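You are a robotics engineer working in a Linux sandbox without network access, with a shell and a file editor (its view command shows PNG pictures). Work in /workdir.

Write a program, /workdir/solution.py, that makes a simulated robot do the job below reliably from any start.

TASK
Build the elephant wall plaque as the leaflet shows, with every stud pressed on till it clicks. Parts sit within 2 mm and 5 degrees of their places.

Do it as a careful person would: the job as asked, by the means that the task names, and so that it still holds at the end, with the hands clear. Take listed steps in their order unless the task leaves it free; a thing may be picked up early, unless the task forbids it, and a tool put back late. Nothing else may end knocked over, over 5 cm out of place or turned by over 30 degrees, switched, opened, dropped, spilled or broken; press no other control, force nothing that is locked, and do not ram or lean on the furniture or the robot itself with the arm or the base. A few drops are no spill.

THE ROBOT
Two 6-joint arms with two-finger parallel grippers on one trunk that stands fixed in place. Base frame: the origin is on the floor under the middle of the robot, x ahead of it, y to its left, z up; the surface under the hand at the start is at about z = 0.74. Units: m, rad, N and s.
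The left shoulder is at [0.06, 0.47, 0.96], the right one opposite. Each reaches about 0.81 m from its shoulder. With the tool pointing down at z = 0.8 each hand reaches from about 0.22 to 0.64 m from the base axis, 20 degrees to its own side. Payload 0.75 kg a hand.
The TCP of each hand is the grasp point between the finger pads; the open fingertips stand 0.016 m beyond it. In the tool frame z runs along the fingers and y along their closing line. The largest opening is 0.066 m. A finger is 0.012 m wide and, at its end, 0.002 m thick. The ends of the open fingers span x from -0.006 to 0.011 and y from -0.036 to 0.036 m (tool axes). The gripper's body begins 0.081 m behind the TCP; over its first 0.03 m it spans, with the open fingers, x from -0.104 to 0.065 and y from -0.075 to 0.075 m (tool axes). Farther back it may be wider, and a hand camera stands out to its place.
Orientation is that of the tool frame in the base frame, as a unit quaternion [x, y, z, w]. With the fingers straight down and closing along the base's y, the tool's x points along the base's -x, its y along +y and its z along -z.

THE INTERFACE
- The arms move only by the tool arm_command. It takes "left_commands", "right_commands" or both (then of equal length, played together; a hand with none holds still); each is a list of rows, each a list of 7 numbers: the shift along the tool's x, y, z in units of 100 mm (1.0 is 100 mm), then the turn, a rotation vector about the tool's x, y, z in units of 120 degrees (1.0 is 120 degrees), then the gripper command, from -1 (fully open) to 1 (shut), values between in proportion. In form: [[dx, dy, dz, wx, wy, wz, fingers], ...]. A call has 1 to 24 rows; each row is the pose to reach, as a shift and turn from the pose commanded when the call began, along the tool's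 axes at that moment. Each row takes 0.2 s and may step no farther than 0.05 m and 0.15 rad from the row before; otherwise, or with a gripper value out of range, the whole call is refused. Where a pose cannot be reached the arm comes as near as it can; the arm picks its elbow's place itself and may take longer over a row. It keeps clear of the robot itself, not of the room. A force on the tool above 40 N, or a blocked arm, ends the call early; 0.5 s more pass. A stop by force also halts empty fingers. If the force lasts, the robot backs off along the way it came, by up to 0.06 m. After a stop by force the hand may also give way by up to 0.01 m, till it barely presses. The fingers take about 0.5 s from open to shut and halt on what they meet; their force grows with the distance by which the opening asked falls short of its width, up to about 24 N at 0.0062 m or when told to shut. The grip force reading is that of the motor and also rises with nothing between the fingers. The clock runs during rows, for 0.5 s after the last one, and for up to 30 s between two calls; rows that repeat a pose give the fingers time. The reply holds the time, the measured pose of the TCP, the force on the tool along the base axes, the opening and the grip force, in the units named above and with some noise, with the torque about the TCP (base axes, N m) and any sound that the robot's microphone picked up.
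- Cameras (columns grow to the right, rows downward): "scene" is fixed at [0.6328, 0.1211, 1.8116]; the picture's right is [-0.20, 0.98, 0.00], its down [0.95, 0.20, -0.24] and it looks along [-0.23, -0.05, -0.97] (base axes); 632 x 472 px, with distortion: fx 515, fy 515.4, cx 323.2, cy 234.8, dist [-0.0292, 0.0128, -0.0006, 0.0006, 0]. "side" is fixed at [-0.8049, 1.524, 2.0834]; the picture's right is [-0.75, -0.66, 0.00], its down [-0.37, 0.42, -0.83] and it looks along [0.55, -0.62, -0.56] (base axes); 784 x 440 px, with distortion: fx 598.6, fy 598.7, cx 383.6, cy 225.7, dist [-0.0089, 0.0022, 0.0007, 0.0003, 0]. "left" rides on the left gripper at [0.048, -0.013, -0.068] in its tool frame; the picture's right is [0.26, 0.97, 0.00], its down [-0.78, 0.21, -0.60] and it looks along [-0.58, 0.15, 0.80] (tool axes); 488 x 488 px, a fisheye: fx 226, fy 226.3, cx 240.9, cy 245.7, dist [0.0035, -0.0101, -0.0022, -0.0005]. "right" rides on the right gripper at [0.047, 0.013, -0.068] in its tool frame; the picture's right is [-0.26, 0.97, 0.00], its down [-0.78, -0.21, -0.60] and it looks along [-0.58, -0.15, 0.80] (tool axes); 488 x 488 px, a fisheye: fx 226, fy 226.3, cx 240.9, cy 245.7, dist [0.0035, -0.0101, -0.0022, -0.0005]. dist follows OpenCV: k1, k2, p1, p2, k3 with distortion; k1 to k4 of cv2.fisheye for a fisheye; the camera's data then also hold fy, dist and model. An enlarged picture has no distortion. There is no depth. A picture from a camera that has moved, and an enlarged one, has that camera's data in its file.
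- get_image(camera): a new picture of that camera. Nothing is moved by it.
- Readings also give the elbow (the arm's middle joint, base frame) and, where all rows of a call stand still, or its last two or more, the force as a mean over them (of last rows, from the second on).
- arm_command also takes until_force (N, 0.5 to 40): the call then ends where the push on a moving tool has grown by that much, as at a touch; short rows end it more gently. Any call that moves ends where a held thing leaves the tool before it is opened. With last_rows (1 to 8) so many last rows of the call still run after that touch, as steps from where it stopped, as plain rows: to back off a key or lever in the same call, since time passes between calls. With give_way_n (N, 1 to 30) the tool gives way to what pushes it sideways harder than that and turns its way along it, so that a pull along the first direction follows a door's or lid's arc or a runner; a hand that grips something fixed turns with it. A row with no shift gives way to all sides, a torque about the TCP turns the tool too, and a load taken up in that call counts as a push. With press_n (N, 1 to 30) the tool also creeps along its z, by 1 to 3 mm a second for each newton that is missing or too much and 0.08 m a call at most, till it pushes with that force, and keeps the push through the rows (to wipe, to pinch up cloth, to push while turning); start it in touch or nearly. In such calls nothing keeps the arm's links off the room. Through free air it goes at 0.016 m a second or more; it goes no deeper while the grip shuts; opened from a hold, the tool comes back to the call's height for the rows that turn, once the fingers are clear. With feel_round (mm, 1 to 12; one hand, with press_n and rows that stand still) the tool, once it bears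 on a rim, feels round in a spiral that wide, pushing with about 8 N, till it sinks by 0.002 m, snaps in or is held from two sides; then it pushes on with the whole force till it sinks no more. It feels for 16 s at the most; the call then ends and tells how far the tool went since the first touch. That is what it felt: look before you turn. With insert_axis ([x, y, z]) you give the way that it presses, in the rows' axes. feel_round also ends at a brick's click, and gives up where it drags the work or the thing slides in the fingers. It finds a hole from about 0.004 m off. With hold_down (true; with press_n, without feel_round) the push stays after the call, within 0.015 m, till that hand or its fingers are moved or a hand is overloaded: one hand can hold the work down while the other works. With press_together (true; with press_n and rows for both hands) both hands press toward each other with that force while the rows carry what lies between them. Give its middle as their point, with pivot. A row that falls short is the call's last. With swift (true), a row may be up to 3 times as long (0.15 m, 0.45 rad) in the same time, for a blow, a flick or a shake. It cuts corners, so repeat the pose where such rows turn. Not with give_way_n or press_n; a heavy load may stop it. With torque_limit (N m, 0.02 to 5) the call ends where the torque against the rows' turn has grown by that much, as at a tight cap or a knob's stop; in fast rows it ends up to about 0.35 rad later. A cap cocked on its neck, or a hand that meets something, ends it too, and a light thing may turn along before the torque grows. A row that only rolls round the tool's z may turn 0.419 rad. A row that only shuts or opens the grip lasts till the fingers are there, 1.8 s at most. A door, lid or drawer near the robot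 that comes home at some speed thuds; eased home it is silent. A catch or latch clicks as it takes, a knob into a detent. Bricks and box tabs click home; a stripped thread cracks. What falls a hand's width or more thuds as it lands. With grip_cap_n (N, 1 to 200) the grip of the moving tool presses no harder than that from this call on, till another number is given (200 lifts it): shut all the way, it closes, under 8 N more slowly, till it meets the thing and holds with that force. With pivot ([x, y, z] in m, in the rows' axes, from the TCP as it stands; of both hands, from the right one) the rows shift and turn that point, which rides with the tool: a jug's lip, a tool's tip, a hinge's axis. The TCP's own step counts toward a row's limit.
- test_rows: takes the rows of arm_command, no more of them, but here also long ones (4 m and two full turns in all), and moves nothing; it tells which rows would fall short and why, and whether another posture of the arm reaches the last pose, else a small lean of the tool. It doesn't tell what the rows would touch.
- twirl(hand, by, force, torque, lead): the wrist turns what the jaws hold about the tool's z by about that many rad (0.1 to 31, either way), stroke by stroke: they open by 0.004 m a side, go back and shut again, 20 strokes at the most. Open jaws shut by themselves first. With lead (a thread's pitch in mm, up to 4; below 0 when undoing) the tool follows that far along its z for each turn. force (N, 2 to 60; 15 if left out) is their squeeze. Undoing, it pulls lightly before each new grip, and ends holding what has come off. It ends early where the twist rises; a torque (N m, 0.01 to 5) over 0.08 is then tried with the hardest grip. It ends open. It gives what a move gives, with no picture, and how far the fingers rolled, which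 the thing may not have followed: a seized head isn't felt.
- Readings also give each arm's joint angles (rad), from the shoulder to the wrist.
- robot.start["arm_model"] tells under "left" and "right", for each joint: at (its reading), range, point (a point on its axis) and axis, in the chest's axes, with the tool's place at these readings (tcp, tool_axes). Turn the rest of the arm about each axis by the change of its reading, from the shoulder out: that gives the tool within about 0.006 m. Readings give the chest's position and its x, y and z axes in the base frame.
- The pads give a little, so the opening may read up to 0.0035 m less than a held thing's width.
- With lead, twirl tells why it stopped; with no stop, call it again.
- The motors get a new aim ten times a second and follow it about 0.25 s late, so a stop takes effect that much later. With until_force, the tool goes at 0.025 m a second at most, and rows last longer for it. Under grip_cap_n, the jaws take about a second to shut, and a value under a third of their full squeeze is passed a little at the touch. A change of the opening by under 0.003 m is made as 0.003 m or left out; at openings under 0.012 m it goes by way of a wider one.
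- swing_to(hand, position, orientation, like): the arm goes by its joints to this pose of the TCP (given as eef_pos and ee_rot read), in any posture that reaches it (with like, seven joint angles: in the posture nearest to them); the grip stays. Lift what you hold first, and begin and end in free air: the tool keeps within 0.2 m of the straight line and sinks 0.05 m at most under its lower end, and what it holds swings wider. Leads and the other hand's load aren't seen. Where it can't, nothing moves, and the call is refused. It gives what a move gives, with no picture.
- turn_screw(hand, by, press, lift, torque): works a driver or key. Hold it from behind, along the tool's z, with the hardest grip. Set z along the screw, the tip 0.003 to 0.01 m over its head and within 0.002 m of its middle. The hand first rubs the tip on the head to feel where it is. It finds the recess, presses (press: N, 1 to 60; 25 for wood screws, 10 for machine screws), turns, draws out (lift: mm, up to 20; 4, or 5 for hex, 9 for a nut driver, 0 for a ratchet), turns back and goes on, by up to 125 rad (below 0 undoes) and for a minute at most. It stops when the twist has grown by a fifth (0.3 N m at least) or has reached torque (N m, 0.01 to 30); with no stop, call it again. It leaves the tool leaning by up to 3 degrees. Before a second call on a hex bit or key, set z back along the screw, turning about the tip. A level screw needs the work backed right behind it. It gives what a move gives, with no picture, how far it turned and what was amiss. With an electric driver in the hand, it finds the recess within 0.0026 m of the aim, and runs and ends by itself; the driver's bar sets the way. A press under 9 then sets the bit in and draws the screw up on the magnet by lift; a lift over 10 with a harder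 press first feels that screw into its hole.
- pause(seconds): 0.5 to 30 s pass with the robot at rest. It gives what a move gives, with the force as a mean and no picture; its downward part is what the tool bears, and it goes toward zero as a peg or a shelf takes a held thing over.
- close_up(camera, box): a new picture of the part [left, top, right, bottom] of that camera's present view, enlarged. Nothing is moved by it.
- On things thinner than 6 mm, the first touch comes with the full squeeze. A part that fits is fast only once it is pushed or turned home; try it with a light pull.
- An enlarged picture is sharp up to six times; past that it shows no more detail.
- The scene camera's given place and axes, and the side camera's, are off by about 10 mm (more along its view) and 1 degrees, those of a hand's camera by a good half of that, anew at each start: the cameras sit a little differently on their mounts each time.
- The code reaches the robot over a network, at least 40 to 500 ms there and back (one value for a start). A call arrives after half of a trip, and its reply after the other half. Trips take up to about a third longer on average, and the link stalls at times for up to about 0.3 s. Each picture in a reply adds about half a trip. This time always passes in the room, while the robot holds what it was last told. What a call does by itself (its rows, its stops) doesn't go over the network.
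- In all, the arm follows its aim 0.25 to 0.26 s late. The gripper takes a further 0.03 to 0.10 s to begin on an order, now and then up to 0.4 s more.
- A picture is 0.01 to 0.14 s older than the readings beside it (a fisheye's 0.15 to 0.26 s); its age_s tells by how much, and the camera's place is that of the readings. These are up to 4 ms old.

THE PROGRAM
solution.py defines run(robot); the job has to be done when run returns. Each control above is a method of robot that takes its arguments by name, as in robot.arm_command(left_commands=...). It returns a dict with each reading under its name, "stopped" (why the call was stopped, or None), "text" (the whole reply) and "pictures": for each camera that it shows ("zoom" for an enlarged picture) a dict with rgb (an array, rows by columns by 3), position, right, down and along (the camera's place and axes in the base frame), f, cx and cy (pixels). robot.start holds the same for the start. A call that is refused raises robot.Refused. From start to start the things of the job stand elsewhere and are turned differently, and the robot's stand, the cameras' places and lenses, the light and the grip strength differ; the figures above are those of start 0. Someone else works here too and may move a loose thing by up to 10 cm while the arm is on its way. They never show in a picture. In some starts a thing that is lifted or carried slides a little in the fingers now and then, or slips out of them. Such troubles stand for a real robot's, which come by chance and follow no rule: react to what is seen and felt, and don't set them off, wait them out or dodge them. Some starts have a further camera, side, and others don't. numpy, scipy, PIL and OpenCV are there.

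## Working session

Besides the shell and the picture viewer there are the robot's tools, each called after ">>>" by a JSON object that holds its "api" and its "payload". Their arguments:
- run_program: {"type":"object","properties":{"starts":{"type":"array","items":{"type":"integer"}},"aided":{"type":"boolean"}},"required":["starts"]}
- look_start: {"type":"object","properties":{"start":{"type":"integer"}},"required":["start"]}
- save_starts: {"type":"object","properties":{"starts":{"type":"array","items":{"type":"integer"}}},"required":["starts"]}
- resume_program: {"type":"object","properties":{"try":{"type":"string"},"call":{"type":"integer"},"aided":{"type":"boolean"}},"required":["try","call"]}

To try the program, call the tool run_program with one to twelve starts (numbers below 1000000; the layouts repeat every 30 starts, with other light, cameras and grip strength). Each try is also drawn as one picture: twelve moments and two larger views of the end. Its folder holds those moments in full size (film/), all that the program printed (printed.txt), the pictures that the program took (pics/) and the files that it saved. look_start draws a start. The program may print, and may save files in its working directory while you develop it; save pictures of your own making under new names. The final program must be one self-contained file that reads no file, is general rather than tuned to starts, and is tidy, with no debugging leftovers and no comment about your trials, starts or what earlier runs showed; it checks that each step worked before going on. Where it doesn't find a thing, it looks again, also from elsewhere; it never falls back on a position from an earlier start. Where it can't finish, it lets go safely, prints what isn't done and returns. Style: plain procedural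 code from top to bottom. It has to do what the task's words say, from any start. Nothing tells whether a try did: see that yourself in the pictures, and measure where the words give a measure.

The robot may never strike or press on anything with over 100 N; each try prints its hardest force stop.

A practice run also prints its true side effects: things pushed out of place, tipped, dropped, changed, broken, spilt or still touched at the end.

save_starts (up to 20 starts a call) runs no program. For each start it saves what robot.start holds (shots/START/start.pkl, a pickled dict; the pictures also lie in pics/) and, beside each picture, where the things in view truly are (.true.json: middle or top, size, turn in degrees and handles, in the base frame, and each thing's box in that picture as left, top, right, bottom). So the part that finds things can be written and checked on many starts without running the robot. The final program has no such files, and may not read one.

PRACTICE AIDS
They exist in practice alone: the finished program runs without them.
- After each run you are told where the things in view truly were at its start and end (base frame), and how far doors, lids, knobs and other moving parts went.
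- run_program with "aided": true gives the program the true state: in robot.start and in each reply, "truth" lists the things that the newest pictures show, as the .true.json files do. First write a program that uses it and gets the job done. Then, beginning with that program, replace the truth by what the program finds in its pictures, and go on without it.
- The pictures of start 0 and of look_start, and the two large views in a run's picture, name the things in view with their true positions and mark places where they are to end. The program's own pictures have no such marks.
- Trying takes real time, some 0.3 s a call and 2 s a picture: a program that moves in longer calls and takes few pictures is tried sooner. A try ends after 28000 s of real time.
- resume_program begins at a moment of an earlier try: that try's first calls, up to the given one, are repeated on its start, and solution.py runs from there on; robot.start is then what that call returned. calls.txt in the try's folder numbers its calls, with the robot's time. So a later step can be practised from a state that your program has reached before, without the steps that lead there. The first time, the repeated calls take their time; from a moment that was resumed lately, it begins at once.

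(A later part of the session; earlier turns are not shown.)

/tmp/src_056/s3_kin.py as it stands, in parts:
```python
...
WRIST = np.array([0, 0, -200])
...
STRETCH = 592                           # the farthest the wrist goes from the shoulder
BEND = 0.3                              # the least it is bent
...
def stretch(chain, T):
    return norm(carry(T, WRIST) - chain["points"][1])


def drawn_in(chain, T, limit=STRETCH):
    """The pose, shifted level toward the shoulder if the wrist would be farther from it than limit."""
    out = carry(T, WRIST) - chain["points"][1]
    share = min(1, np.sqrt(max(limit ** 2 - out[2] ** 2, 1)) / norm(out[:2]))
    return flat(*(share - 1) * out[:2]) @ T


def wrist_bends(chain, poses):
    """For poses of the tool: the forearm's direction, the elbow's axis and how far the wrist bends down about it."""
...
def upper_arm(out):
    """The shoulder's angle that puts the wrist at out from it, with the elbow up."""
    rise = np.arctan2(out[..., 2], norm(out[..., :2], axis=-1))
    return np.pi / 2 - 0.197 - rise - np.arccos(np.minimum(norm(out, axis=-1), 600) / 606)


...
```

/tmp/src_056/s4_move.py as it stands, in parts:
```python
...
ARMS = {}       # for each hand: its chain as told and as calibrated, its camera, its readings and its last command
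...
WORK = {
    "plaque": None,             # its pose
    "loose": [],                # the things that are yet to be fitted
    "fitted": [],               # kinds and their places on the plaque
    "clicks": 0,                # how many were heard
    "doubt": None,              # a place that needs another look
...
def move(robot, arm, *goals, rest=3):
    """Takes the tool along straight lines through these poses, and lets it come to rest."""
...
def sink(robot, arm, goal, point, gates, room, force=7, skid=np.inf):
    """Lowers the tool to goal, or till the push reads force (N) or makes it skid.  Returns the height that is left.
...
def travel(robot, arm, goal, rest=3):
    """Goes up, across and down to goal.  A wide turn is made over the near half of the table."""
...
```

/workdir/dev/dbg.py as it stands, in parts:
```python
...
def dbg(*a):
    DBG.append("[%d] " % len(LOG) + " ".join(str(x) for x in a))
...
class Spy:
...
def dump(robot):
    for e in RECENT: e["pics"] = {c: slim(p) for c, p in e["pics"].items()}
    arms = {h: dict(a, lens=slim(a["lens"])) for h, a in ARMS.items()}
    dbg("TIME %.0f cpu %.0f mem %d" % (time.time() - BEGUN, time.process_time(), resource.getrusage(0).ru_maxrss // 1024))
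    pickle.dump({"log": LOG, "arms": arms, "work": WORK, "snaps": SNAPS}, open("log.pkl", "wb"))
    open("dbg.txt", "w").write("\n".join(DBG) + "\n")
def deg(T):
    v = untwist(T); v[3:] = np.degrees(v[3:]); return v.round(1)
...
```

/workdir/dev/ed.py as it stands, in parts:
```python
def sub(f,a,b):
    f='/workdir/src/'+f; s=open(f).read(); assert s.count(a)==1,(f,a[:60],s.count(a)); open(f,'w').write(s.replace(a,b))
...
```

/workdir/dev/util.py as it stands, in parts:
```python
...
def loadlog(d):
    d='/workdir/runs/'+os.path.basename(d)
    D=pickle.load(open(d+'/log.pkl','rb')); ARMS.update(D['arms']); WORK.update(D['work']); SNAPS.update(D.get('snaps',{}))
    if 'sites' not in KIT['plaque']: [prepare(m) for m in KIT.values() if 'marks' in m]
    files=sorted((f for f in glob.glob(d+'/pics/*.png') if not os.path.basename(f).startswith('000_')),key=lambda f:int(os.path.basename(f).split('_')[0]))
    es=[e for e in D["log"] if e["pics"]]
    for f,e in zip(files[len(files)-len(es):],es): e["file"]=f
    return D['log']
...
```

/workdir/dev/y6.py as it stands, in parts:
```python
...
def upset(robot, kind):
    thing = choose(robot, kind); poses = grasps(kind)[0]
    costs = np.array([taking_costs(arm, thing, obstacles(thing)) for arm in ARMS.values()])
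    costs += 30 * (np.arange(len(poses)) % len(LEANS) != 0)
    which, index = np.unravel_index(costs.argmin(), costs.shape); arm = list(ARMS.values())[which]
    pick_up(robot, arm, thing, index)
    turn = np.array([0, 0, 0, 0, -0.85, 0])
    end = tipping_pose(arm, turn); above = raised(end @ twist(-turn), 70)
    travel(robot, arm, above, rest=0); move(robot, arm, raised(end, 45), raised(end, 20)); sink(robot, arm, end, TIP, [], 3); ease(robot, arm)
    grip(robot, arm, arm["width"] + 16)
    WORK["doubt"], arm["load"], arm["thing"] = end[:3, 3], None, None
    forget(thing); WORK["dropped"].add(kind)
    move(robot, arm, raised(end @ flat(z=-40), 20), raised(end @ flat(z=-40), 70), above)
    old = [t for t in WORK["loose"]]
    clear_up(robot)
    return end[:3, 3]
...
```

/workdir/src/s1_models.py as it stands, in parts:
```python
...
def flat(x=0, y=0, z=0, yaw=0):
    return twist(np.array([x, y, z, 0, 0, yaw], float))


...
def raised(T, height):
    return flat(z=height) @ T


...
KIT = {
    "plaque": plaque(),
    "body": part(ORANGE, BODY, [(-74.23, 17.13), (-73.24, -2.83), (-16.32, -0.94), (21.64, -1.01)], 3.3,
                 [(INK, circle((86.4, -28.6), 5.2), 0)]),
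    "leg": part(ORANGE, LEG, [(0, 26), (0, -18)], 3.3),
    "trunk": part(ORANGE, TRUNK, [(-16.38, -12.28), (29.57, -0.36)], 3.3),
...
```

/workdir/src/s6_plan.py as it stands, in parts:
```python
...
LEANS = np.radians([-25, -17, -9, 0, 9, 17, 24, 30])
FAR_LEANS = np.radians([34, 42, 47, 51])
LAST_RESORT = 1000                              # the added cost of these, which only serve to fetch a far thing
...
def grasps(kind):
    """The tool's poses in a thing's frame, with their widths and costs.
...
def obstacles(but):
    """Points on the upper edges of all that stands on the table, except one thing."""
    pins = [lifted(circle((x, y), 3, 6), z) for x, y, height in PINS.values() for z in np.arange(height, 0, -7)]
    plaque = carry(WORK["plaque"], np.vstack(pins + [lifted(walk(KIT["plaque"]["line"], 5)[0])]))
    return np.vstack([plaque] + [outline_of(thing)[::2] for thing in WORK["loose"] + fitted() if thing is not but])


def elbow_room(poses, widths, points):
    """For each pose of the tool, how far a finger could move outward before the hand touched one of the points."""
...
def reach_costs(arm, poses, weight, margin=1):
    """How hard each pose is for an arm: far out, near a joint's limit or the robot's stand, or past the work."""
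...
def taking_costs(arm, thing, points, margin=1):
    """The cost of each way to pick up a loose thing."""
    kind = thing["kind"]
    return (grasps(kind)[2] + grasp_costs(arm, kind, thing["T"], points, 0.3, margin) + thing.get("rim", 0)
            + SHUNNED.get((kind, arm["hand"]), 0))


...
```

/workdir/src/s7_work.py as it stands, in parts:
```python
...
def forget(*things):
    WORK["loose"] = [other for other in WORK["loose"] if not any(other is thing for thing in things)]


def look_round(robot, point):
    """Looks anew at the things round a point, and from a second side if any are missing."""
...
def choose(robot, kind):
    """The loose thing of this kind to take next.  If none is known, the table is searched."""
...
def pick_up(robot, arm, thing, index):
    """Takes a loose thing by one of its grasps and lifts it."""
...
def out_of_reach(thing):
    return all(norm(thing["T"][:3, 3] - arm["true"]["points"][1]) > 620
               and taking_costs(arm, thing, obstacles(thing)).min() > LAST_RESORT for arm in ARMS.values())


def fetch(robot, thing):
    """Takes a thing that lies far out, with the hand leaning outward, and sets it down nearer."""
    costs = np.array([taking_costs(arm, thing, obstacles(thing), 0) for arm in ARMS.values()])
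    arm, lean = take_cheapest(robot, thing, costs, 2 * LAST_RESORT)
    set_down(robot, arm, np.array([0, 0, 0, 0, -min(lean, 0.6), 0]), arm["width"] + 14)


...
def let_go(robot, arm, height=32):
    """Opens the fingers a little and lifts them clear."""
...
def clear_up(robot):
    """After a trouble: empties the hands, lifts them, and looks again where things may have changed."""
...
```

```bash
cd /workdir/dev && cat util.py | head -40; cat > x_.py <<'EOF'
from util import *
L=loadlog('059_start136'); WORK['loose']=[]
arm=ARMS['left']
th={'kind':'ear','T':[e for e in L[:28] if e['pics']][-1]['pics']['zoom']['fit'][1]['T']}
P=th['T']@grasps('ear')[0]; s=np.array([stretch(arm['true'],p) for p in P]); k=np.argsort(s)[:12]
poses=P[k]; margin=0
out = poses[:, :3, :3] @ WRIST + poses[:, :3, 3] - arm["true"]["points"][1]
print('len',norm(out,axis=1), STRETCH)
forearm, _, bend = wrist_bends(arm["true"], poses)
x, y, z = np.einsum("nji,nj->in", poses[:, :3, :3], forearm)
print('roll',np.abs(np.arctan2(y,-x))); print('bend',bend,BEND)
print('sh',upper_arm(out) + arm["true"]["at"][1] - arm["told"]["at"][1], arm["told"]["range"][1])
print('z',np.arccos(z), arm["told"]["range"][4])
print(reach_costs(arm,poses,.3,0)); print(elbow_room(poses,grasps('ear')[1][k],obstacles(th)))
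print(np.degrees(-np.arcsin(poses[:,2,0])))
EOF
python x_.py; cat ../src/s3_kin.py
```

```text
import json,pickle,sys,os,time,glob
import numpy as np
for f in sorted(glob.glob('/workdir/src/s[0-9]*.py'))+['/workdir/dev/dbg.py']: exec(compile(open(f).read(),f,'exec'))
np.set_printoptions(precision=2, suppress=True, linewidth=200)
def deg6(T):
    v=untwist(T); v[3:]=np.degrees(v[3:]); return v
def overlay(p,items,scale=1):
    im=cv2.resize(p['rgb'][:,:,::-1],None,fx=scale,fy=scale,interpolation=cv2.INTER_CUBIC)
    for model,fit in items:
        T=inv(p['pose'])@fit['T']
        if 'sites' in model and not fit.get('outline'): S=model['sites']
        else:
            eye,rims,n=inv(T)[:3,3],model['rims'],model['outward']; S=rims[(((rims-eye)*eye[2]/(eye[2]-rims[...,2:]))*n).sum(-1).argmax(0),np.arange(len(n))]
        uv=(project(p,carry(T,S))+.5)*scale-.5; g=np.zeros(len(uv),bool); g[[i for i in fit.get('good',[]) if i<len(g)]]=True
        for q,ok in zip(uv,g): cv2.circle(im,tuple(np.round(q*16).astype(int)),12,(0,255,0) if ok else (255,0,0),-1,cv2.LINE_AA,4)
    return im
def grid(ims,n=3,size=None):
    if size: ims=[cv2.resize(i,(size,size),interpolation=cv2.INTER_AREA) for i in ims]
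    ims=list(ims)+[np.zeros_like(ims[0])]*(-len(ims)%n); cv2.imwrite('/tmp/a.png',np.vstack([np.hstack(ims[i:i+n]) for i in range(0,len(ims),n)]))
def last(k=1): return sorted(glob.glob('/workdir/runs/*'))[-k]
def truth(s):
    th={}
    for f in glob.glob(f'/workdir/shots/{s}/pics/*.true.json'):
        for t in json.load(open(f))['things']: th[(t['name'],tuple(t['centre']))]=t
    return list(th.values())
def loadlog(d):
    d='/workdir/runs/'+os.path.basename(d)
    D=pickle.load(open(d+'/log.pkl','rb')); ARMS.update(D['arms']); WORK.update(D['work']); SNAPS.update(D.get('snaps',{}))
    if 'sites' not in KIT['plaque']: [prepare(m) for m in KIT.values() if 'marks' in m]
    files=sorted((f for f in glob.glob(d+'/pics/*.png') if not os.path.basename(f).startswith('000_')),key=lambda f:int(os.path.basename(f).split('_')[0]))
    es=[e for e in D["log"] if e["pics"]]
    for f,e in zip(files[len(files)-len(es):],es): e["file"]=f
    return D['log']
def pic(e):
    c,p=list(e['pics'].items())[0]; p=dict(p)
    p['rgb']=cv2.imdecode(p['png'],1) if 'png' in p else cv2.imread(e['file'])[:,:,::-1].copy()
    return p
def plot(series,title='',w=260,h=220):
    im=np.full((h,w,3),255,np.uint8); P=np.vstack([np.c_[x,y] for x,y,c in series]); lo,hi=P.min(0),P.max(0); sp=np.maximum(hi-lo,1e-9)
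    f=lambda p:np.round((p-lo)/sp*[w-20,-(h-40)]+[10,h-20]).astype(int)
len [589.26 597.34 603.64 608.89 609.84 610.59 616.27 617.82 620.65 621.84 623.67 625.63] 592
roll [0.77 0.58 1.05 0.47 1.15 0.95 1.05 1.23 0.84 1.26 1.14 0.95]
bend [0.34 0.5  0.51 0.63 0.54 0.59 0.63 0.58 0.7  0.6  0.67 0.73] 0.3
sh [1.27 1.31 1.36 1.32 1.36 1.34 1.34 1.36 1.32 1.35 1.34 1.32] [-1.82  1.22]
z [0.41 0.54 0.66 0.66 0.72 0.71 0.76 0.79 0.77 0.81 0.82 0.82] [-1.83  2.2 ]
[inf inf inf inf inf inf inf inf inf inf inf inf]
[30. 30. 30. 30. 30. 30. 30. 30. 30. 30. 30. 30.]
[50.98 46.98 50.99 41.98 51.   46.99 47.   51.   41.99 51.01 47.01 42.  ]


# ---------------------------------------------------------------- the arms' geometry

JOINTS = [0, 1, 3, 4, 5, 6]             # the third of the seven readings is no joint
DOWN = np.diag([-1.0, 1.0, -1.0])       # the tool pointing down, its camera toward the robot
TIP = np.array([1.5, 0, 16])            # midway between the fingers' ends, in the tool frame
WRIST = np.array([0, 0, -200])
STIFFNESS = np.array([43, 265, 227, 10.4, 37, 10.4]) * 1000     # of the joints, in N mm a radian
STRETCH = 592                           # the farthest the wrist goes from the shoulder
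BEND = 0.3                              # the least it is bent


def read_chain(start, hand):
    """An arm's joints and tool as the robot tells them."""
    model = start["arm_model"][hand]
    chest = pose(np.array(start["chest axes"]).T, 1000 * np.array(start["chest position"]))
    axes = np.array(model["axis"])[JOINTS] @ chest[:3, :3].T
    tool = pose(Rotation.from_matrix(np.array(model["tool_axes"]).T).as_matrix(), 1000 * np.array(model["tcp"]))
    return {"at": np.array(model["at"])[JOINTS], "range": np.array(model["range"])[JOINTS],
            "points": carry(chest, 1000 * np.array(model["point"])[JOINTS]),
            "axes": axes / norm(axes, axis=1)[:, None], "tool": chest @ tool}


def read_tool(reply, hand):
    return pose(Rotation.from_quat(reply[hand + "_ee_rot"]).as_matrix(), 1000 * np.array(reply[hand + "_eef_pos"]))


def read_camera(picture):
    axes = np.array([picture["right"], picture["down"], picture["along"]]).T
    return pose(Rotation.from_matrix(axes).as_matrix(), 1000 * np.array(picture["position"]))


def forward(chain, q):
    """The tool's pose at joint angles q, and the 6 x 6 Jacobian of its shift and turn."""
    T, points, axes = np.eye(4), np.zeros((6, 3)), np.zeros((6, 3))
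    for k in range(6):
        points[k], axes[k] = carry(T, chain["points"][k]), T[:3, :3] @ chain["axes"][k]
        turn = cv2.Rodrigues(chain["axes"][k] * (q[k] - chain["at"][k]))[0]
        T = T @ pose(turn, chain["points"][k] - turn @ chain["points"][k])
    T = T @ chain["tool"]
    return T, np.vstack([np.cross(axes, T[:3, 3] - points).T, axes.T])


def gap(T, goal):
    """The shift and the turn, both along the base's axes, that lead from T to goal."""
    return np.r_[goal[:3, 3] - T[:3, 3], Rotation.from_matrix(goal[:3, :3] @ T[:3, :3].T).as_rotvec()]


def solve(chain, goal, q):
    """The joint angles near q that bring the tool to goal."""
    for _ in range(20):
        T, jacobian = forward(chain, q)
        step = np.linalg.solve(jacobian.T @ jacobian + 1e-5 * np.eye(6), jacobian.T @ gap(T, goal))
        q = q + step / max(1, np.abs(step).max() / 0.3)
        if np.abs(step).max() < 1e-5:
            break
    return q


def stretch(chain, T):
    return norm(carry(T, WRIST) - chain["points"][1])


def drawn_in(chain, T, limit=STRETCH):
    """The pose, shifted level toward the shoulder if the wrist would be farther from it than limit."""
    out = carry(T, WRIST) - chain["points"][1]
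    share = min(1, np.sqrt(max(limit ** 2 - out[2] ** 2, 1)) / norm(out[:2]))
    return flat(*(share - 1) * out[:2]) @ T


def wrist_bends(chain, poses):
    """For poses of the tool: the forearm's direction, the elbow's axis and how far the wrist bends down about it."""
    out = poses[:, :3, :3] @ WRIST + poses[:, :3, 3] - chain["points"][1]
    bearing = np.arctan2(out[:, 1], out[:, 0])
    slope = np.arctan2(out[:, 2], norm(out[:, :2], axis=1)) - np.arccos(np.minimum(norm(out, axis=1), 600) / 606)
    forearm = np.c_[np.cos(bearing) * np.cos(slope), np.sin(bearing) * np.cos(slope), np.sin(slope)]
    hinge, along = np.c_[-np.sin(bearing), np.cos(bearing), 0 * bearing], poses[:, :3, 2]
    return forearm, hinge, np.arctan2((np.cross(forearm, along) * hinge).sum(1), (forearm * along).sum(1))


def kept_bent(chain, T):
    """The pose, tipped inward where the wrist would be so straight that it might flip over."""
    _, hinge, bend = wrist_bends(chain, T[None])
    return pose(cv2.Rodrigues(hinge[0] * max(0, BEND - bend[0]))[0] @ T[:3, :3], T[:3, 3])


def upper_arm(out):
    """The shoulder's angle that puts the wrist at out from it, with the elbow up."""
    rise = np.arctan2(out[..., 2], norm(out[..., :2], axis=-1))
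    return np.pi / 2 - 0.197 - rise - np.arccos(np.minimum(norm(out, axis=-1), 600) / 606)


def posture(chain, goal):
    """The joint angles for a pose, elbow up and wrist bent down."""
    out = carry(goal, WRIST) - chain["points"][1]
    bearing, sign = np.arctan2(out[1], out[0]), np.sign(chain["axes"][0, 2])
    shoulder, elbow = upper_arm(out), 2 * np.arccos(min(norm(out), 600) / 606) + 0.197
    roll = bearing - np.arctan2(-goal[0, 1], goal[1, 1])
    q = solve(chain, goal, np.array([sign * bearing, shoulder, elbow, 0, np.pi - shoulder - elbow, sign * roll]))
    return np.r_[q[:5], (q[5] + np.pi) % (2 * np.pi) - np.pi]


def line(chain, q, goal):
    """Joint angles along a straight line to goal.  The tool turns about the vertical, so its load stays level."""
    start, change = forward(chain, q)[0], posture(chain, kept_bent(chain, goal)) - q
    turn = goal[:3, :3] @ start[:3, :3].T
    spin = np.arctan2(turn[1, 0] - turn[0, 1], turn[0, 0] + turn[1, 1])
    spin += 2 * np.pi * np.round((np.sign(chain["axes"][0, 2]) * (change[0] - change[5]) - spin) / (2 * np.pi))
    lean = Rotation.from_matrix(flat(yaw=-spin)[:3, :3] @ turn).as_rotvec()
    shift = goal[:3, 3] - start[:3, 3]
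    count = int(max(np.hypot(spin, norm(lean)) / 0.11, norm(shift) / 25)) + 1
    path = []
    for share in np.arange(1, count + 1) / count:
        rotation = flat(yaw=share * spin)[:3, :3] @ cv2.Rodrigues(share * lean)[0] @ start[:3, :3]
        T = kept_bent(chain, pose(rotation, start[:3, 3] + share * shift))
        q = solve(chain, drawn_in(chain, T, STRETCH + 6), q)
        path.append(q)
    return path


def leaning(place, yaw=0, lean=0):
    """The tool at a place, turned by yaw.  A lean above 0 points it outward and lowers the camera's side."""
    return flat(*place, yaw) @ twist(np.array([0, 0, 0, 0, -lean, 0])) @ pose(DOWN)
```

```bash
cd /workdir/dev && cat > e_.py <<'EOF'
from ed import *
sub('s6_plan.py','np.radians([34, 42, 47, 51])','np.radians([36, 42, 47])')
EOF
cat ed.py; python e_.py; grep -n FAR_LEANS ../src/*.py | head -3
cat > y8.py <<'EOF'
job = run
LIMIT = 900
def put_far(robot, kind, d):
    thing = choose(robot, kind); poses = grasps(kind)[0]; best = None
    for arm in ARMS.values():
        S = arm["true"]["points"][1]; s = np.sign(S[1])
        take = taking_costs(arm, thing, obstacles(thing), 0)
        for yaw in np.radians(np.arange(0, 360, 20)):
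            T = flat(S[0] + d * np.cos(.15), S[1] - s * d * np.sin(.15), 740 + KIT[kind]["thick"], yaw)
            c = take + reach_costs(arm, T @ poses, .3, 0)
            if best is None or c.min() < best[0]: best = (c.min(), arm, c.argmin(), T)
    c, arm, index, T = best; dbg("FAR", kind, d, "%.1f" % c, deg(T))
    if not np.isfinite(c): return None
    pick_up(robot, arm, thing, index)
    goal = T @ inv(arm["load"])
    travel(robot, arm, drawn_in(arm["true"], raised(goal, 45)))
    move(robot, arm, raised(goal, 14)); dbg("left", sink(robot, arm, goal, arm["load"][:3, 3], [1], 2.5))
    let_go(robot, arm)
    forget(thing); look_round(robot, T[:3, 3])
    return T
def build(robot):
    for kind, d in (("ear", 712), ("mirror stud", 700), ("leg", 715), ("howdah", 720)):
        todo, troubled = True, False
        for k in range(5):
            try:
                if troubled: clear_up(robot); troubled = False
                if todo:
                    todo = False; T = put_far(robot, kind, d)
                    if T is None: break
                mine = sorted([t for t in WORK["loose"] if t["kind"].endswith(kind)], key=lambda t: -t["T"][0, 3])
                dbg("HAVE", [(t["kind"], deg(t["T"])) for t in mine][:1])
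                if not mine: break
                if not out_of_reach(mine[0]): dbg("IN REACH", k); break
                fetch(robot, mine[0])
            except (RuntimeError, robot.Refused) as trouble:
                dbg("TROUBLE", trouble); troubled = True
def run(robot):
    robot = Spy(robot)
    try:
        job(robot)
    except BaseException as e:
        import traceback; print(traceback.format_exc()[-600:])
    finally:
        dump(robot)
EOF
cd .. && sh dev/mk.sh y8.py && cat dev/mk.sh dev/dbg.py | head -80
```

```text
def sub(f,a,b):
    f='/workdir/src/'+f; s=open(f).read(); assert s.count(a)==1,(f,a[:60],s.count(a)); open(f,'w').write(s.replace(a,b))
def fun(f,name,new):
    import re
    f='/workdir/src/'+f; s=open(f).read(); m=re.search(r'^def %s\(.*?(?=^\S|\Z)'%name,s.replace('def %s('%name,'def %s('%name),re.S|re.M)
    i=s.index('def %s('%name); m=re.search(r'\n+(?=\S)|\n*\Z',s[i+4:]); j=i+4+m.start()
    open(f,'w').write(s[:i]+new.strip('\n')+s[j:] if new.strip() else s[:i]+s[j:].lstrip('\n'))
../src/s6_plan.py:6:FAR_LEANS = np.radians([36, 42, 47])
../src/s6_plan.py:45:            for lean in np.r_[model.get("leans", LEANS), FAR_LEANS]:
../src/s6_plan.py:49:                found.append((pose(T[:3, :3], tip - T[:3, :3] @ TIP), width, cost + LAST_RESORT * (lean in FAR_LEANS)))
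#!/bin/sh
# mk.sh exp.py : experiment on top of src (without s9)
cd /workdir; cat src/s[0-9]*.py dev/dbg.py dev/$1 > solution.py; python -m py_compile solution.py


# ---- debugging aids (stripped from the final build)
import pickle, time, resource
np.set_printoptions(precision=2, suppress=True, linewidth=200)
TRACE, LOG, DBG, SNAPS, RECENT, BEGUN = [], [], [], {}, [], time.time()
LIMIT = 6000
def dbg(*a):
    DBG.append("[%d] " % len(LOG) + " ".join(str(x) for x in a))
def slim(p):
    return {k: v for k, v in p.items() if isinstance(k, str) and k != "rgb"}
class Spy:
    def __init__(s, robot): s.robot = robot; s.start = robot.start; s.Refused = robot.Refused
    def __getattr__(s, name):
        def f(**k):
            if time.time() - BEGUN > LIMIT: raise KeyboardInterrupt("time limit")
            r = getattr(s.robot, name)(**k)
            LOG.append({"name": name, "args": k, "reply": {a: b for a, b in r.items() if a not in ("pictures", "text")}, "pics": dict(r.get("pictures") or {}),
                        "plaque": WORK["plaque"], "q": {h: (a["q"], a.get("aim")) for h, a in ARMS.items()}})
            if LOG[-1]["pics"]: RECENT.append(LOG[-1])
            while len(RECENT) > 4:
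                e = RECENT.pop(0); e["pics"] = {c: slim(p) for c, p in e["pics"].items()}
            if len(LOG) % 50 == 0:
                dbg("TIME %.0f cpu %.0f mem %d" % (time.time() - BEGUN, time.process_time(), resource.getrusage(0).ru_maxrss // 1024))
                open("dbg.txt", "w").write("\n".join(DBG) + "\n")
            return r
        return f
def dump(robot):
    for e in RECENT: e["pics"] = {c: slim(p) for c, p in e["pics"].items()}
    arms = {h: dict(a, lens=slim(a["lens"])) for h, a in ARMS.items()}
    dbg("TIME %.0f cpu %.0f mem %d" % (time.time() - BEGUN, time.process_time(), resource.getrusage(0).ru_maxrss // 1024))
    pickle.dump({"log": LOG, "arms": arms, "work": WORK, "snaps": SNAPS}, open("log.pkl", "wb"))
    open("dbg.txt", "w").write("\n".join(DBG) + "\n")
def deg(T):
    v = untwist(T); v[3:] = np.degrees(v[3:]); return v.round(1)
def snapshot():
    SNAPS[len(LOG)] = pickle.dumps(({h: dict(a, lens=slim(a["lens"])) for h, a in ARMS.items()}, WORK))
def restore(text):
    import base64
    arms, work = pickle.loads(base64.b64decode(text)); ARMS.update(arms); WORK.update(work)
    for m in KIT.values():
        if "marks" in m: prepare(m)
```

>>> {"api": "run_program", "payload": {"starts": [16,46], "aided": true}}

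```text
start 16: the program ran to its end; ended at 536 s after 281 calls; force stops 0; side effects: none; picture: runs/060_start16/film.png
truly, at the start (base frame, m): elephant plaque middle [0.501, 0.037, 0.765], turned -6.0 degrees; elephant body middle [0.359, 0.352, 0.75], turned -92.0 degrees; elephant trunk middle [0.461, 0.411, 0.75], turned -92.0 degrees; red howdah middle [0.595, -0.169, 0.75], turned -43.0 degrees; elephant head middle [0.457, 0.287, 0.75], turned -92.0 degrees; saddle cloth middle [0.569, 0.374, 0.75], turned 71.0 degrees; elephant ear middle [0.704, 0.35, 0.745], turned 30.0 degrees; elephant leg middle [0.379, -0.164, 0.75], turned 58.0 degrees; elephant leg middle [0.41, -0.228, 0.75], turned -89.0 degrees; elephant leg middle [0.411, -0.284, 0.75], turned -89.0 degrees; elephant leg middle [0.412, -0.34, 0.75], turned -89.0 degrees; mirror stud middle [0.592, -0.27, 0.75], turned 112.0 degrees; mirror stud middle [0.525, -0.199, 0.75], turned 161.0 degrees; mirror stud middle [0.44, -0.153, 0.75], turned -105.0 degrees; mirror stud middle [0.535, -0.303, 0.75], turned -89.0 degrees; mirror stud middle [0.536, -0.345, 0.75], turned -89.0 degrees
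truly, at the end (base frame, m): elephant plaque middle [0.501, 0.037, 0.765], turned -6.0 degrees; elephant body middle [0.359, 0.352, 0.75], turned -92.0 degrees; elephant trunk middle [0.461, 0.411, 0.75], turned -92.0 degrees; red howdah middle [0.601, -0.21, 0.75], turned -87.0 degrees; elephant head middle [0.457, 0.287, 0.75], turned -92.0 degrees; saddle cloth middle [0.569, 0.374, 0.75], turned 71.0 degrees; elephant ear middle [0.619, 0.345, 0.757], turned 2.0 degrees; elephant leg middle [0.379, -0.164, 0.75], turned 58.0 degrees; elephant leg middle [0.411, -0.228, 0.75], turned -89.0 degrees; elephant leg middle [0.411, -0.284, 0.75], turned -89.0 degrees; elephant leg middle [0.412, -0.34, 0.75], turned -89.0 degrees; mirror stud middle [0.592, -0.27, 0.75], turned 112.0 degrees; mirror stud middle [0.553, -0.193, 0.75], turned 90.0 degrees; mirror stud middle [0.44, -0.153, 0.75], turned -105.0 degrees; mirror stud middle [0.535, -0.303, 0.75], turned -89.0 degrees; mirror stud middle [0.536, -0.345, 0.75], turned -89.0 degrees
Not fitted: body, leg, leg, leg, leg, howdah, trunk, cloth, head, ear, yellow stud, yellow stud, yellow stud, yellow stud, mirror stud, mirror stud, mirror stud, mirror stud, mirror stud, black stud.

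start 46: the program ran to its end; ended at 478 s after 295 calls; force stops 0; side effects: none; picture: runs/060_start46/film.png
truly, at the start (base frame, m): elephant plaque middle [0.501, 0.037, 0.765], turned -6.0 degrees; elephant body middle [0.359, 0.352, 0.75], turned -92.0 degrees; elephant trunk middle [0.461, 0.411, 0.75], turned -92.0 degrees; red howdah middle [0.595, -0.169, 0.75], turned -43.0 degrees; elephant head middle [0.457, 0.287, 0.75], turned -92.0 degrees; saddle cloth middle [0.569, 0.374, 0.75], turned 71.0 degrees; elephant ear middle [0.704, 0.35, 0.745], turned 30.0 degrees; elephant leg middle [0.379, -0.164, 0.75], turned 58.0 degrees; elephant leg middle [0.41, -0.228, 0.75], turned -89.0 degrees; elephant leg middle [0.411, -0.284, 0.75], turned -89.0 degrees; elephant leg middle [0.412, -0.34, 0.75], turned -89.0 degrees; mirror stud middle [0.592, -0.27, 0.75], turned 112.0 degrees; mirror stud middle [0.525, -0.199, 0.75], turned 161.0 degrees; mirror stud middle [0.44, -0.153, 0.75], turned -105.0 degrees; mirror stud middle [0.535, -0.303, 0.75], turned -89.0 degrees; mirror stud middle [0.536, -0.345, 0.75], turned -89.0 degrees
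truly, at the end (base frame, m): elephant plaque middle [0.556, 0.093, 0.765], turned -1.0 degrees; elephant body middle [0.359, 0.352, 0.75], turned -92.0 degrees; elephant trunk middle [0.461, 0.411, 0.75], turned -92.0 degrees; red howdah middle [0.632, -0.34, 0.754], turned -115.0 degrees; elephant head middle [0.457, 0.287, 0.75], turned -92.0 degrees; saddle cloth middle [0.569, 0.374, 0.75], turned 71.0 degrees; elephant ear middle [0.627, 0.344, 0.754], turned 109.0 degrees; elephant leg middle [0.379, -0.164, 0.75], turned 58.0 degrees; elephant leg middle [0.411, -0.228, 0.75], turned -89.0 degrees; elephant leg middle [0.411, -0.284, 0.75], turned -89.0 degrees; elephant leg middle [0.412, -0.34, 0.75], turned -89.0 degrees; mirror stud middle [0.592, -0.27, 0.75], turned 112.0 degrees; mirror stud middle [0.525, -0.199, 0.75], turned 161.0 degrees; mirror stud middle [0.44, -0.153, 0.75], turned -105.0 degrees; mirror stud middle [0.535, -0.303, 0.75], turned -89.0 degrees; mirror stud middle [0.562, -0.343, 0.75], turned -138.0 degrees
Not fitted: body, leg, leg, leg, leg, howdah, trunk, cloth, head, ear, yellow stud, yellow stud, yellow stud, yellow stud, mirror stud, mirror stud, mirror stud, mirror stud, mirror stud, black stud.
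```

```bash
cd /workdir && for s in 16 46; do echo == $s; grep -E 'FAR|HAVE|REACH|TROUBLE|TAKE|END|picked|left |HEARD|look round|TIME' runs/060_start$s/dbg.txt | cut -c1-170; done
```

```text
== 16
[22] calibrate left 8 [ 0.9  0.3 -0.3 -1.1 -2.2  2.4] [4.4 4.8 8.6] [-22.2  11.4  -2.9]
[30] survey left 200 clo0.87 hea0.86 ear0.86 mir0.47
[38] survey left 340 bod1.00 tru0.90 clo0.87 hea0.86 ear0.86 mir0.47
[46] survey left 480 bod1.00 tru0.90 clo0.87 hea0.86 ear0.86 mir0.47
[50] TIME 47 cpu 14 mem 307
[80] FAR ear 712 1007.8 [755.1 390.  750.    0.    0.   60. ]
[91] picked ear left -0.9 width 38.3/39.4
[100] TIME 93 cpu 21 mem 314
[103] left -0.13322279751400856
[109] look round [755.11 389.96 748.86] bod1.00 tru0.90 leg0.88 how0.88 ear0.87 clo0.87 hea0.86 leg0.80 leg0.79 leg0.77 yel0.84 yel0.83 yel0.81 yel0.72 mir0.69 mir0.67 mi
[109] HAVE [('ear', array([753.4, 391.5, 747.1,   0. ,   0. ,  61.2]))]
[109] TAKE ear left 1008.9 [753.4 391.5 747.1   0.    0.   61.2] [ 0.14 -0.57 -0.81] 36.0 585
[120] picked ear left 0.7 width 38.3/39.4
[123] END 91.2 2
[123] END [608.19 357.09 755.01] [ 0.1  -0.56 -0.83] [ 0.01  0.97  1.15  0.72  1.04 -1.77]
[138] look round [608.19 357.09 748.86] bod1.00 ear0.94 tru0.90 leg0.88 how0.88 hea0.86 clo0.84 leg0.80 leg0.79 leg0.77 yel0.84 yel0.83 yel0.81 yel0.72 mir0.69 mir0.67 mi
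[138] HAVE [('ear', array([613.6, 351.5, 757.2,   0. ,   0. ,  -0.1]))]
[138] IN REACH 1
[138] FAR mirror stud 700 5.4 [ 708.8 -335.2  750.7    0.     0.    20. ]
[150] TIME 130 cpu 23 mem 314
[151] picked mirror stud left 0.3 width 15.4/16.1
[160] left 0.32391274551548577
[167] look round [ 708.83 -335.21  748.86] bod1.00 ear0.94 tru0.90 leg0.88 how0.88 hea0.86 clo0.84 leg0.80 leg0.79 leg0.77 yel0.84 yel0.83 yel0.81 yel0.72 mir0.67 mir0.54
[167] HAVE [('mirror stud', array([ 709.5, -333.9,  746.2,   -0. ,    0. ,   -0. ]))]
[167] TAKE mirror stud right 1006.9 [ 709.5 -333.9  746.2   -0.     0.    -0. ] [ 0.51  0.29 -0.81] 36.0 588
[183] picked mirror stud left -1.1 width 15.1/16.1
[186] END 314.2 33
[186] END [ 520.25 -184.69  751.63] [ 0.28 -0.49 -0.83] [ 0.7   1.1   0.88 -0.59  1.34  1.96]
[200] TIME 173 cpu 25 mem 314
[202] look round [ 520.25 -184.69  748.86] bod1.00 ear0.94 tru0.90 leg0.88 hea0.86 clo0.84 leg0.80 how0.79 leg0.79 leg0.77 yel0.84 yel0.81 yel0.72 mir0.67 yel0.56 mir0.54
[202] HAVE [('mirror stud', array([ 565.1, -263.9,  749. ,    0. ,    0. ,    0. ]))]
[202] IN REACH 1
[202] FAR leg 715 6.7 [ 723.7 -333.   750.     0.     0.   100. ]
[206] TROUBLE a tray's rim is in the way beside the leg
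[209] HAVE [('leg', array([ 382.3, -214.5,  749.7,    0. ,    0. ,  -91.2]))]
[209] IN REACH 1
[209] FAR howdah 720 6.1 [ 728.6 -332.2  750.     0.     0.   -80. ]
[226] picked howdah left -1.1 width 44.8/45.6
[238] left 0.5453895697139615
[244] look round [ 728.6  -332.22  748.86] bod1.00 ear0.94 tru0.90 leg0.88 hea0.86 clo0.84 leg0.80 how0.79 leg0.79 leg0.77 yel0.84 yel0.81 yel0.72 mir0.67 yel0.56 mir0.54
[244] HAVE [('howdah', array([ 728.4, -332. ,  745.2,   -0. ,    0. ,  -79.5]))]
[244] TAKE howdah right 8.5 [ 728.4 -332.   745.2   -0.     0.   -79.5] [ 0.01  0.5  -0.87] 30.0 593
[250] TIME 205 cpu 26 mem 314
[255] picked howdah left -0.5 width 44.8/45.6
[258] END 170.8 43
[258] END [ 545.25 -205.94  753.75] [ 0.5   0.   -0.87] [ 0.53  0.81  1.46 -0.53  0.5   0.99]
[278] look round [ 545.25 -205.94  748.86] bod1.00 ear0.94 tru0.90 leg0.88 hea0.86 clo0.84 leg0.80 leg0.79 leg0.77 how0.77 yel0.84 yel0.81 yel0.72 mir0.67 mir0.61 yel0.56
[278] HAVE [('howdah', array([ 575.9, -203. ,  745.7,    0. ,   -0. ,  -89.2]))]
[278] IN REACH 1
[281] TIME 228 cpu 28 mem 314
== 46
[43] calibrate left 8 [ 1.2  0.5 -0.4 -1.2 -2.2  3.3] [ -1.8   6.5 -12.3] [-12.    5.4 -19.4]
[50] TIME 45 cpu 11 mem 295
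[51] survey left 200 bod1.09 tru0.91 clo0.88 hea0.87 ear0.84
[57] survey left 340 bod1.09 tru0.91 clo0.88 hea0.87 ear0.84
[65] survey left 480 bod1.09 tru0.91 clo0.88 hea0.87 ear0.84
[100] TIME 89 cpu 21 mem 310
[102] FAR ear 712 1007.8 [764.7 386.2 750.    0.    0.   60. ]
[114] picked ear left 0.4 width 38.5/39.4
[123] left -1.2719898724747054
[129] look round [764.71 386.25 730.81] bod1.09 tru0.91 leg0.89 how0.89 clo0.88 hea0.87 ear0.86 leg0.82 leg0.80 leg0.80 yel0.85 yel0.84 yel0.82 yel0.81 mir0.69 mir0.68 mi
[129] HAVE [('ear', array([762.1, 386. , 729.2,   0. ,   0. ,  60.6]))]
[129] TAKE ear left 1008.9 [762.1 386.  729.2   0.    0.   60.6] [ 0.14 -0.57 -0.81] 36.0 585
[139] picked ear left -0.7 width 38.5/39.4
[142] END 91.2 2
[142] END [609.81 338.06 735.46] [ 0.49  0.28 -0.83] [ 0.38  0.85  1.4  -0.8   0.73  1.5 ]
[150] TIME 122 cpu 23 mem 310
[157] look round [609.81 338.06 730.81] bod1.09 ear0.92 tru0.91 leg0.89 how0.89 hea0.87 clo0.82 leg0.82 leg0.80 leg0.80 yel0.85 yel0.84 yel0.82 yel0.81 mir0.69 mir0.68 mi
[157] HAVE [('ear', array([629.7, 338.6, 734.6,   0. ,  -0. , 114.1]))]
[157] IN REACH 1
[157] FAR mirror stud 700 5.3 [ 707.3 -338.9  750.7    0.     0.    40. ]
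[169] picked mirror stud left 0.3 width 15.0/16.1
[178] left 0.11916554405490842
[185] look round [ 707.28 -338.9   730.81] bod1.09 ear0.92 tru0.91 leg0.89 how0.89 hea0.87 clo0.82 leg0.82 leg0.80 leg0.80 yel0.85 yel0.84 yel0.82 yel0.81 mir0.68 mir0.67
[185] HAVE [('mirror stud', array([ 709.6, -337.6,  728.4,    0. ,   -0. ,   -0. ]))]
[185] TAKE mirror stud right 1006.6 [ 709.6 -337.6  728.4    0.    -0.    -0. ] [ 0.57  0.15 -0.81] 36.0 581
[198] picked mirror stud left -1.6 width 15.0/16.1
[200] TIME 150 cpu 24 mem 310
[201] END 328.8 34
[201] END [ 526.26 -339.33  734.32] [ 0.19 -0.53 -0.83] [ 0.46  0.91  1.29 -0.65  1.13  2.05]
[225] look round [ 526.26 -339.33  730.81] bod1.09 ear0.92 tru0.91 leg0.89 how0.89 hea0.87 clo0.82 leg0.82 leg0.80 leg0.80 yel0.85 yel0.84 yel0.82 yel0.81 mir0.67 mir0.66
[225] HAVE [('mirror stud', array([ 565. , -272.4,  729.5,    0. ,   -0. ,   -0. ]))]
[225] IN REACH 1
[225] FAR leg 715 6.5 [ 722.1 -336.7  750.     0.     0.   100. ]
[228] TROUBLE a tray's rim is in the way beside the leg
[231] HAVE [('leg', array([ 384.9, -223.4,  731.1,   -0. ,   -0. ,  -91.9]))]
[231] IN REACH 1
[231] FAR howdah 720 5.9 [ 727.1 -335.9  750.     0.     0.   -80. ]
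[241] picked howdah left -1.2 width 44.9/45.6
[249] left 0.5686635600694672
[250] TIME 190 cpu 26 mem 310
[255] look round [ 727.06 -335.91  730.81] bod1.09 ear0.92 tru0.91 leg0.89 hea0.87 clo0.82 leg0.82 leg0.80 leg0.80 how0.79 yel0.85 yel0.84 yel0.82 yel0.81 mir0.67 mir0.66
[255] HAVE [('howdah', array([ 731.3, -334.8,  727.1,   -0. ,    0. ,  -79.3]))]
[255] TAKE howdah right 1008.9 [ 731.3 -334.8  727.1   -0.     0.   -79.3] [-0.    0.59 -0.81] 36.0 591
[271] picked howdah left -0.5 width 44.9/45.6
[274] END 135.8 38
[274] END [ 584.   -338.36  736.99] [ 0.49 -0.28 -0.83] [ 0.37  0.85  1.41 -0.78  0.66  1.51]
[291] look round [ 584.   -338.36  730.81] bod1.09 how0.94 ear0.92 tru0.91 leg0.89 hea0.87 clo0.82 leg0.82 leg0.80 leg0.80 yel0.85 yel0.84 yel0.82 yel0.81 mir0.67 mir0.66
[291] HAVE [('howdah', array([ 602.1, -344.9,  733.6,    0. ,    0. , -118.3]))]
[291] IN REACH 1
[295] TIME 218 cpu 28 mem 310
```

```bash
cd /workdir && python - <<'EOF'
s=open('dev/y6.py').read()
s=s.replace("% len(LEANS) != 0","% (len(LEANS) + len(FAR_LEANS)) != 0")
s=s.replace("thing = choose(robot, kind); poses","thing = max((t for t in WORK['loose'] if t['kind'] == kind), key=lambda t: t['merit']); poses")
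s=s.replace("job = run\n","job = run\nLIMIT = 900\n")
s=s.replace("except (RuntimeError, robot.Refused) as trouble:","except (RuntimeError, ValueError, robot.Refused) as trouble:")
open('dev/y6.py','w').write(s)
EOF
sh dev/mk.sh y6.py
```

```text
(no output)
```

>>> {"api": "run_program", "payload": {"starts": [3,44], "aided": true}}

```text
start 3: the program ran to its end; ended at 1902 s after 992 calls; force stops 0; side effects: none; picture: runs/061_start3/film.png
truly, at the start (base frame, m): elephant plaque middle [0.397, 0.086, 0.765], turned -95.0 degrees; elephant body middle [0.292, 0.418, 0.75], turned -89.0 degrees; elephant trunk middle [0.391, 0.481, 0.75], turned -89.0 degrees; red howdah middle [0.493, -0.192, 0.75], turned -88.0 degrees; elephant head middle [0.393, 0.357, 0.75], turned -89.0 degrees; saddle cloth middle [0.502, 0.376, 0.75], turned -64.0 degrees; elephant ear middle [0.657, 0.392, 0.745], turned -152.0 degrees; elephant leg middle [0.298, -0.181, 0.75], turned -88.0 degrees; elephant leg middle [0.299, -0.237, 0.75], turned -88.0 degrees; elephant leg middle [0.301, -0.293, 0.75], turned -88.0 degrees; elephant leg middle [0.303, -0.349, 0.75], turned -88.0 degrees; mirror stud middle [0.421, -0.178, 0.75], turned -88.0 degrees; mirror stud middle [0.434, -0.224, 0.75], turned -61.0 degrees; mirror stud middle [0.466, -0.267, 0.75], turned -26.0 degrees; mirror stud middle [0.425, -0.31, 0.75], turned -88.0 degrees; mirror stud middle [0.427, -0.352, 0.75], turned -88.0 degrees
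truly, at the end (base frame, m): elephant plaque middle [0.397, 0.086, 0.765], turned -95.0 degrees; elephant body middle [0.292, 0.418, 0.75], turned -89.0 degrees; elephant trunk middle [0.391, 0.481, 0.75], turned -89.0 degrees; red howdah middle [0.494, -0.192, 0.75], turned -88.0 degrees; elephant head middle [0.393, 0.357, 0.75], turned -89.0 degrees; saddle cloth middle [0.502, 0.376, 0.75], turned -64.0 degrees; elephant ear middle [0.657, 0.392, 0.745], turned -152.0 degrees; elephant leg middle [0.298, -0.181, 0.75], turned -88.0 degrees; elephant leg middle [0.3, -0.237, 0.75], turned -88.0 degrees; elephant leg middle [0.301, -0.293, 0.75], turned -88.0 degrees; elephant leg middle [0.303, -0.349, 0.75], turned -88.0 degrees; mirror stud middle [0.421, -0.178, 0.75], turned -88.0 degrees; mirror stud middle [0.434, -0.224, 0.75], turned -61.0 degrees; mirror stud middle [0.506, -0.281, 0.75], turned -27.0 degrees; mirror stud middle [0.432, -0.291, 0.75], turned 37.0 degrees; mirror stud middle [0.406, -0.397, 0.748], turned 54.0 degrees
Not fitted: body, leg, leg, leg, leg, howdah, trunk, cloth, head, ear, yellow stud, yellow stud, yellow stud, yellow stud, mirror stud, mirror stud, mirror stud, mirror stud, mirror stud, black stud.

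start 44: the program ran to its end; ended at 1102 s after 698 calls; force stops 0; side effects: none; picture: runs/061_start44/film.png
truly, at the start (base frame, m): elephant plaque middle [0.39, 0.177, 0.765], turned 81.0 degrees; elephant body middle [0.245, 0.49, 0.75], turned -90.0 degrees; elephant trunk middle [0.345, 0.552, 0.75], turned -90.0 degrees; red howdah middle [0.458, -0.095, 0.75], turned -86.0 degrees; elephant head middle [0.345, 0.428, 0.75], turned -90.0 degrees; saddle cloth middle [0.588, 0.431, 0.745], turned 29.0 degrees; elephant ear middle [0.447, 0.464, 0.75], turned -124.0 degrees; elephant leg middle [0.262, -0.091, 0.75], turned -86.0 degrees; elephant leg middle [0.266, -0.147, 0.75], turned -86.0 degrees; elephant leg middle [0.27, -0.203, 0.75], turned -86.0 degrees; elephant leg middle [0.274, -0.259, 0.75], turned -86.0 degrees; mirror stud middle [0.434, -0.148, 0.75], turned 148.0 degrees; mirror stud middle [0.353, -0.136, 0.75], turned -91.0 degrees; mirror stud middle [0.391, -0.171, 0.75], turned -86.0 degrees; mirror stud middle [0.394, -0.215, 0.75], turned -86.0 degrees; mirror stud middle [0.397, -0.257, 0.75], turned -86.0 degrees
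truly, at the end (base frame, m): elephant plaque middle [0.39, 0.177, 0.765], turned 81.0 degrees; elephant body middle [0.245, 0.49, 0.75], turned -90.0 degrees; elephant trunk middle [0.345, 0.552, 0.75], turned -90.0 degrees; red howdah middle [0.458, -0.094, 0.75], turned -86.0 degrees; elephant head middle [0.345, 0.428, 0.75], turned -90.0 degrees; saddle cloth middle [0.588, 0.431, 0.745], turned 29.0 degrees; elephant ear middle [0.447, 0.464, 0.75], turned -124.0 degrees; elephant leg middle [0.262, -0.091, 0.75], turned -86.0 degrees; elephant leg middle [0.266, -0.147, 0.75], turned -86.0 degrees; elephant leg middle [0.271, -0.203, 0.75], turned -86.0 degrees; elephant leg middle [0.275, -0.259, 0.75], turned -86.0 degrees; mirror stud middle [0.435, -0.148, 0.75], turned 148.0 degrees; mirror stud middle [0.353, -0.136, 0.75], turned -90.0 degrees; mirror stud middle [0.396, -0.173, 0.75], turned -50.0 degrees; mirror stud middle [0.444, -0.273, 0.75], turned -67.0 degrees; mirror stud middle [0.399, -0.257, 0.75], turned -86.0 degrees
Not fitted: body, leg, leg, leg, leg, howdah, trunk, cloth, head, ear, yellow stud, yellow stud, yellow stud, yellow stud, mirror stud, mirror stud, mirror stud, mirror stud, mirror stud, black stud.
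```

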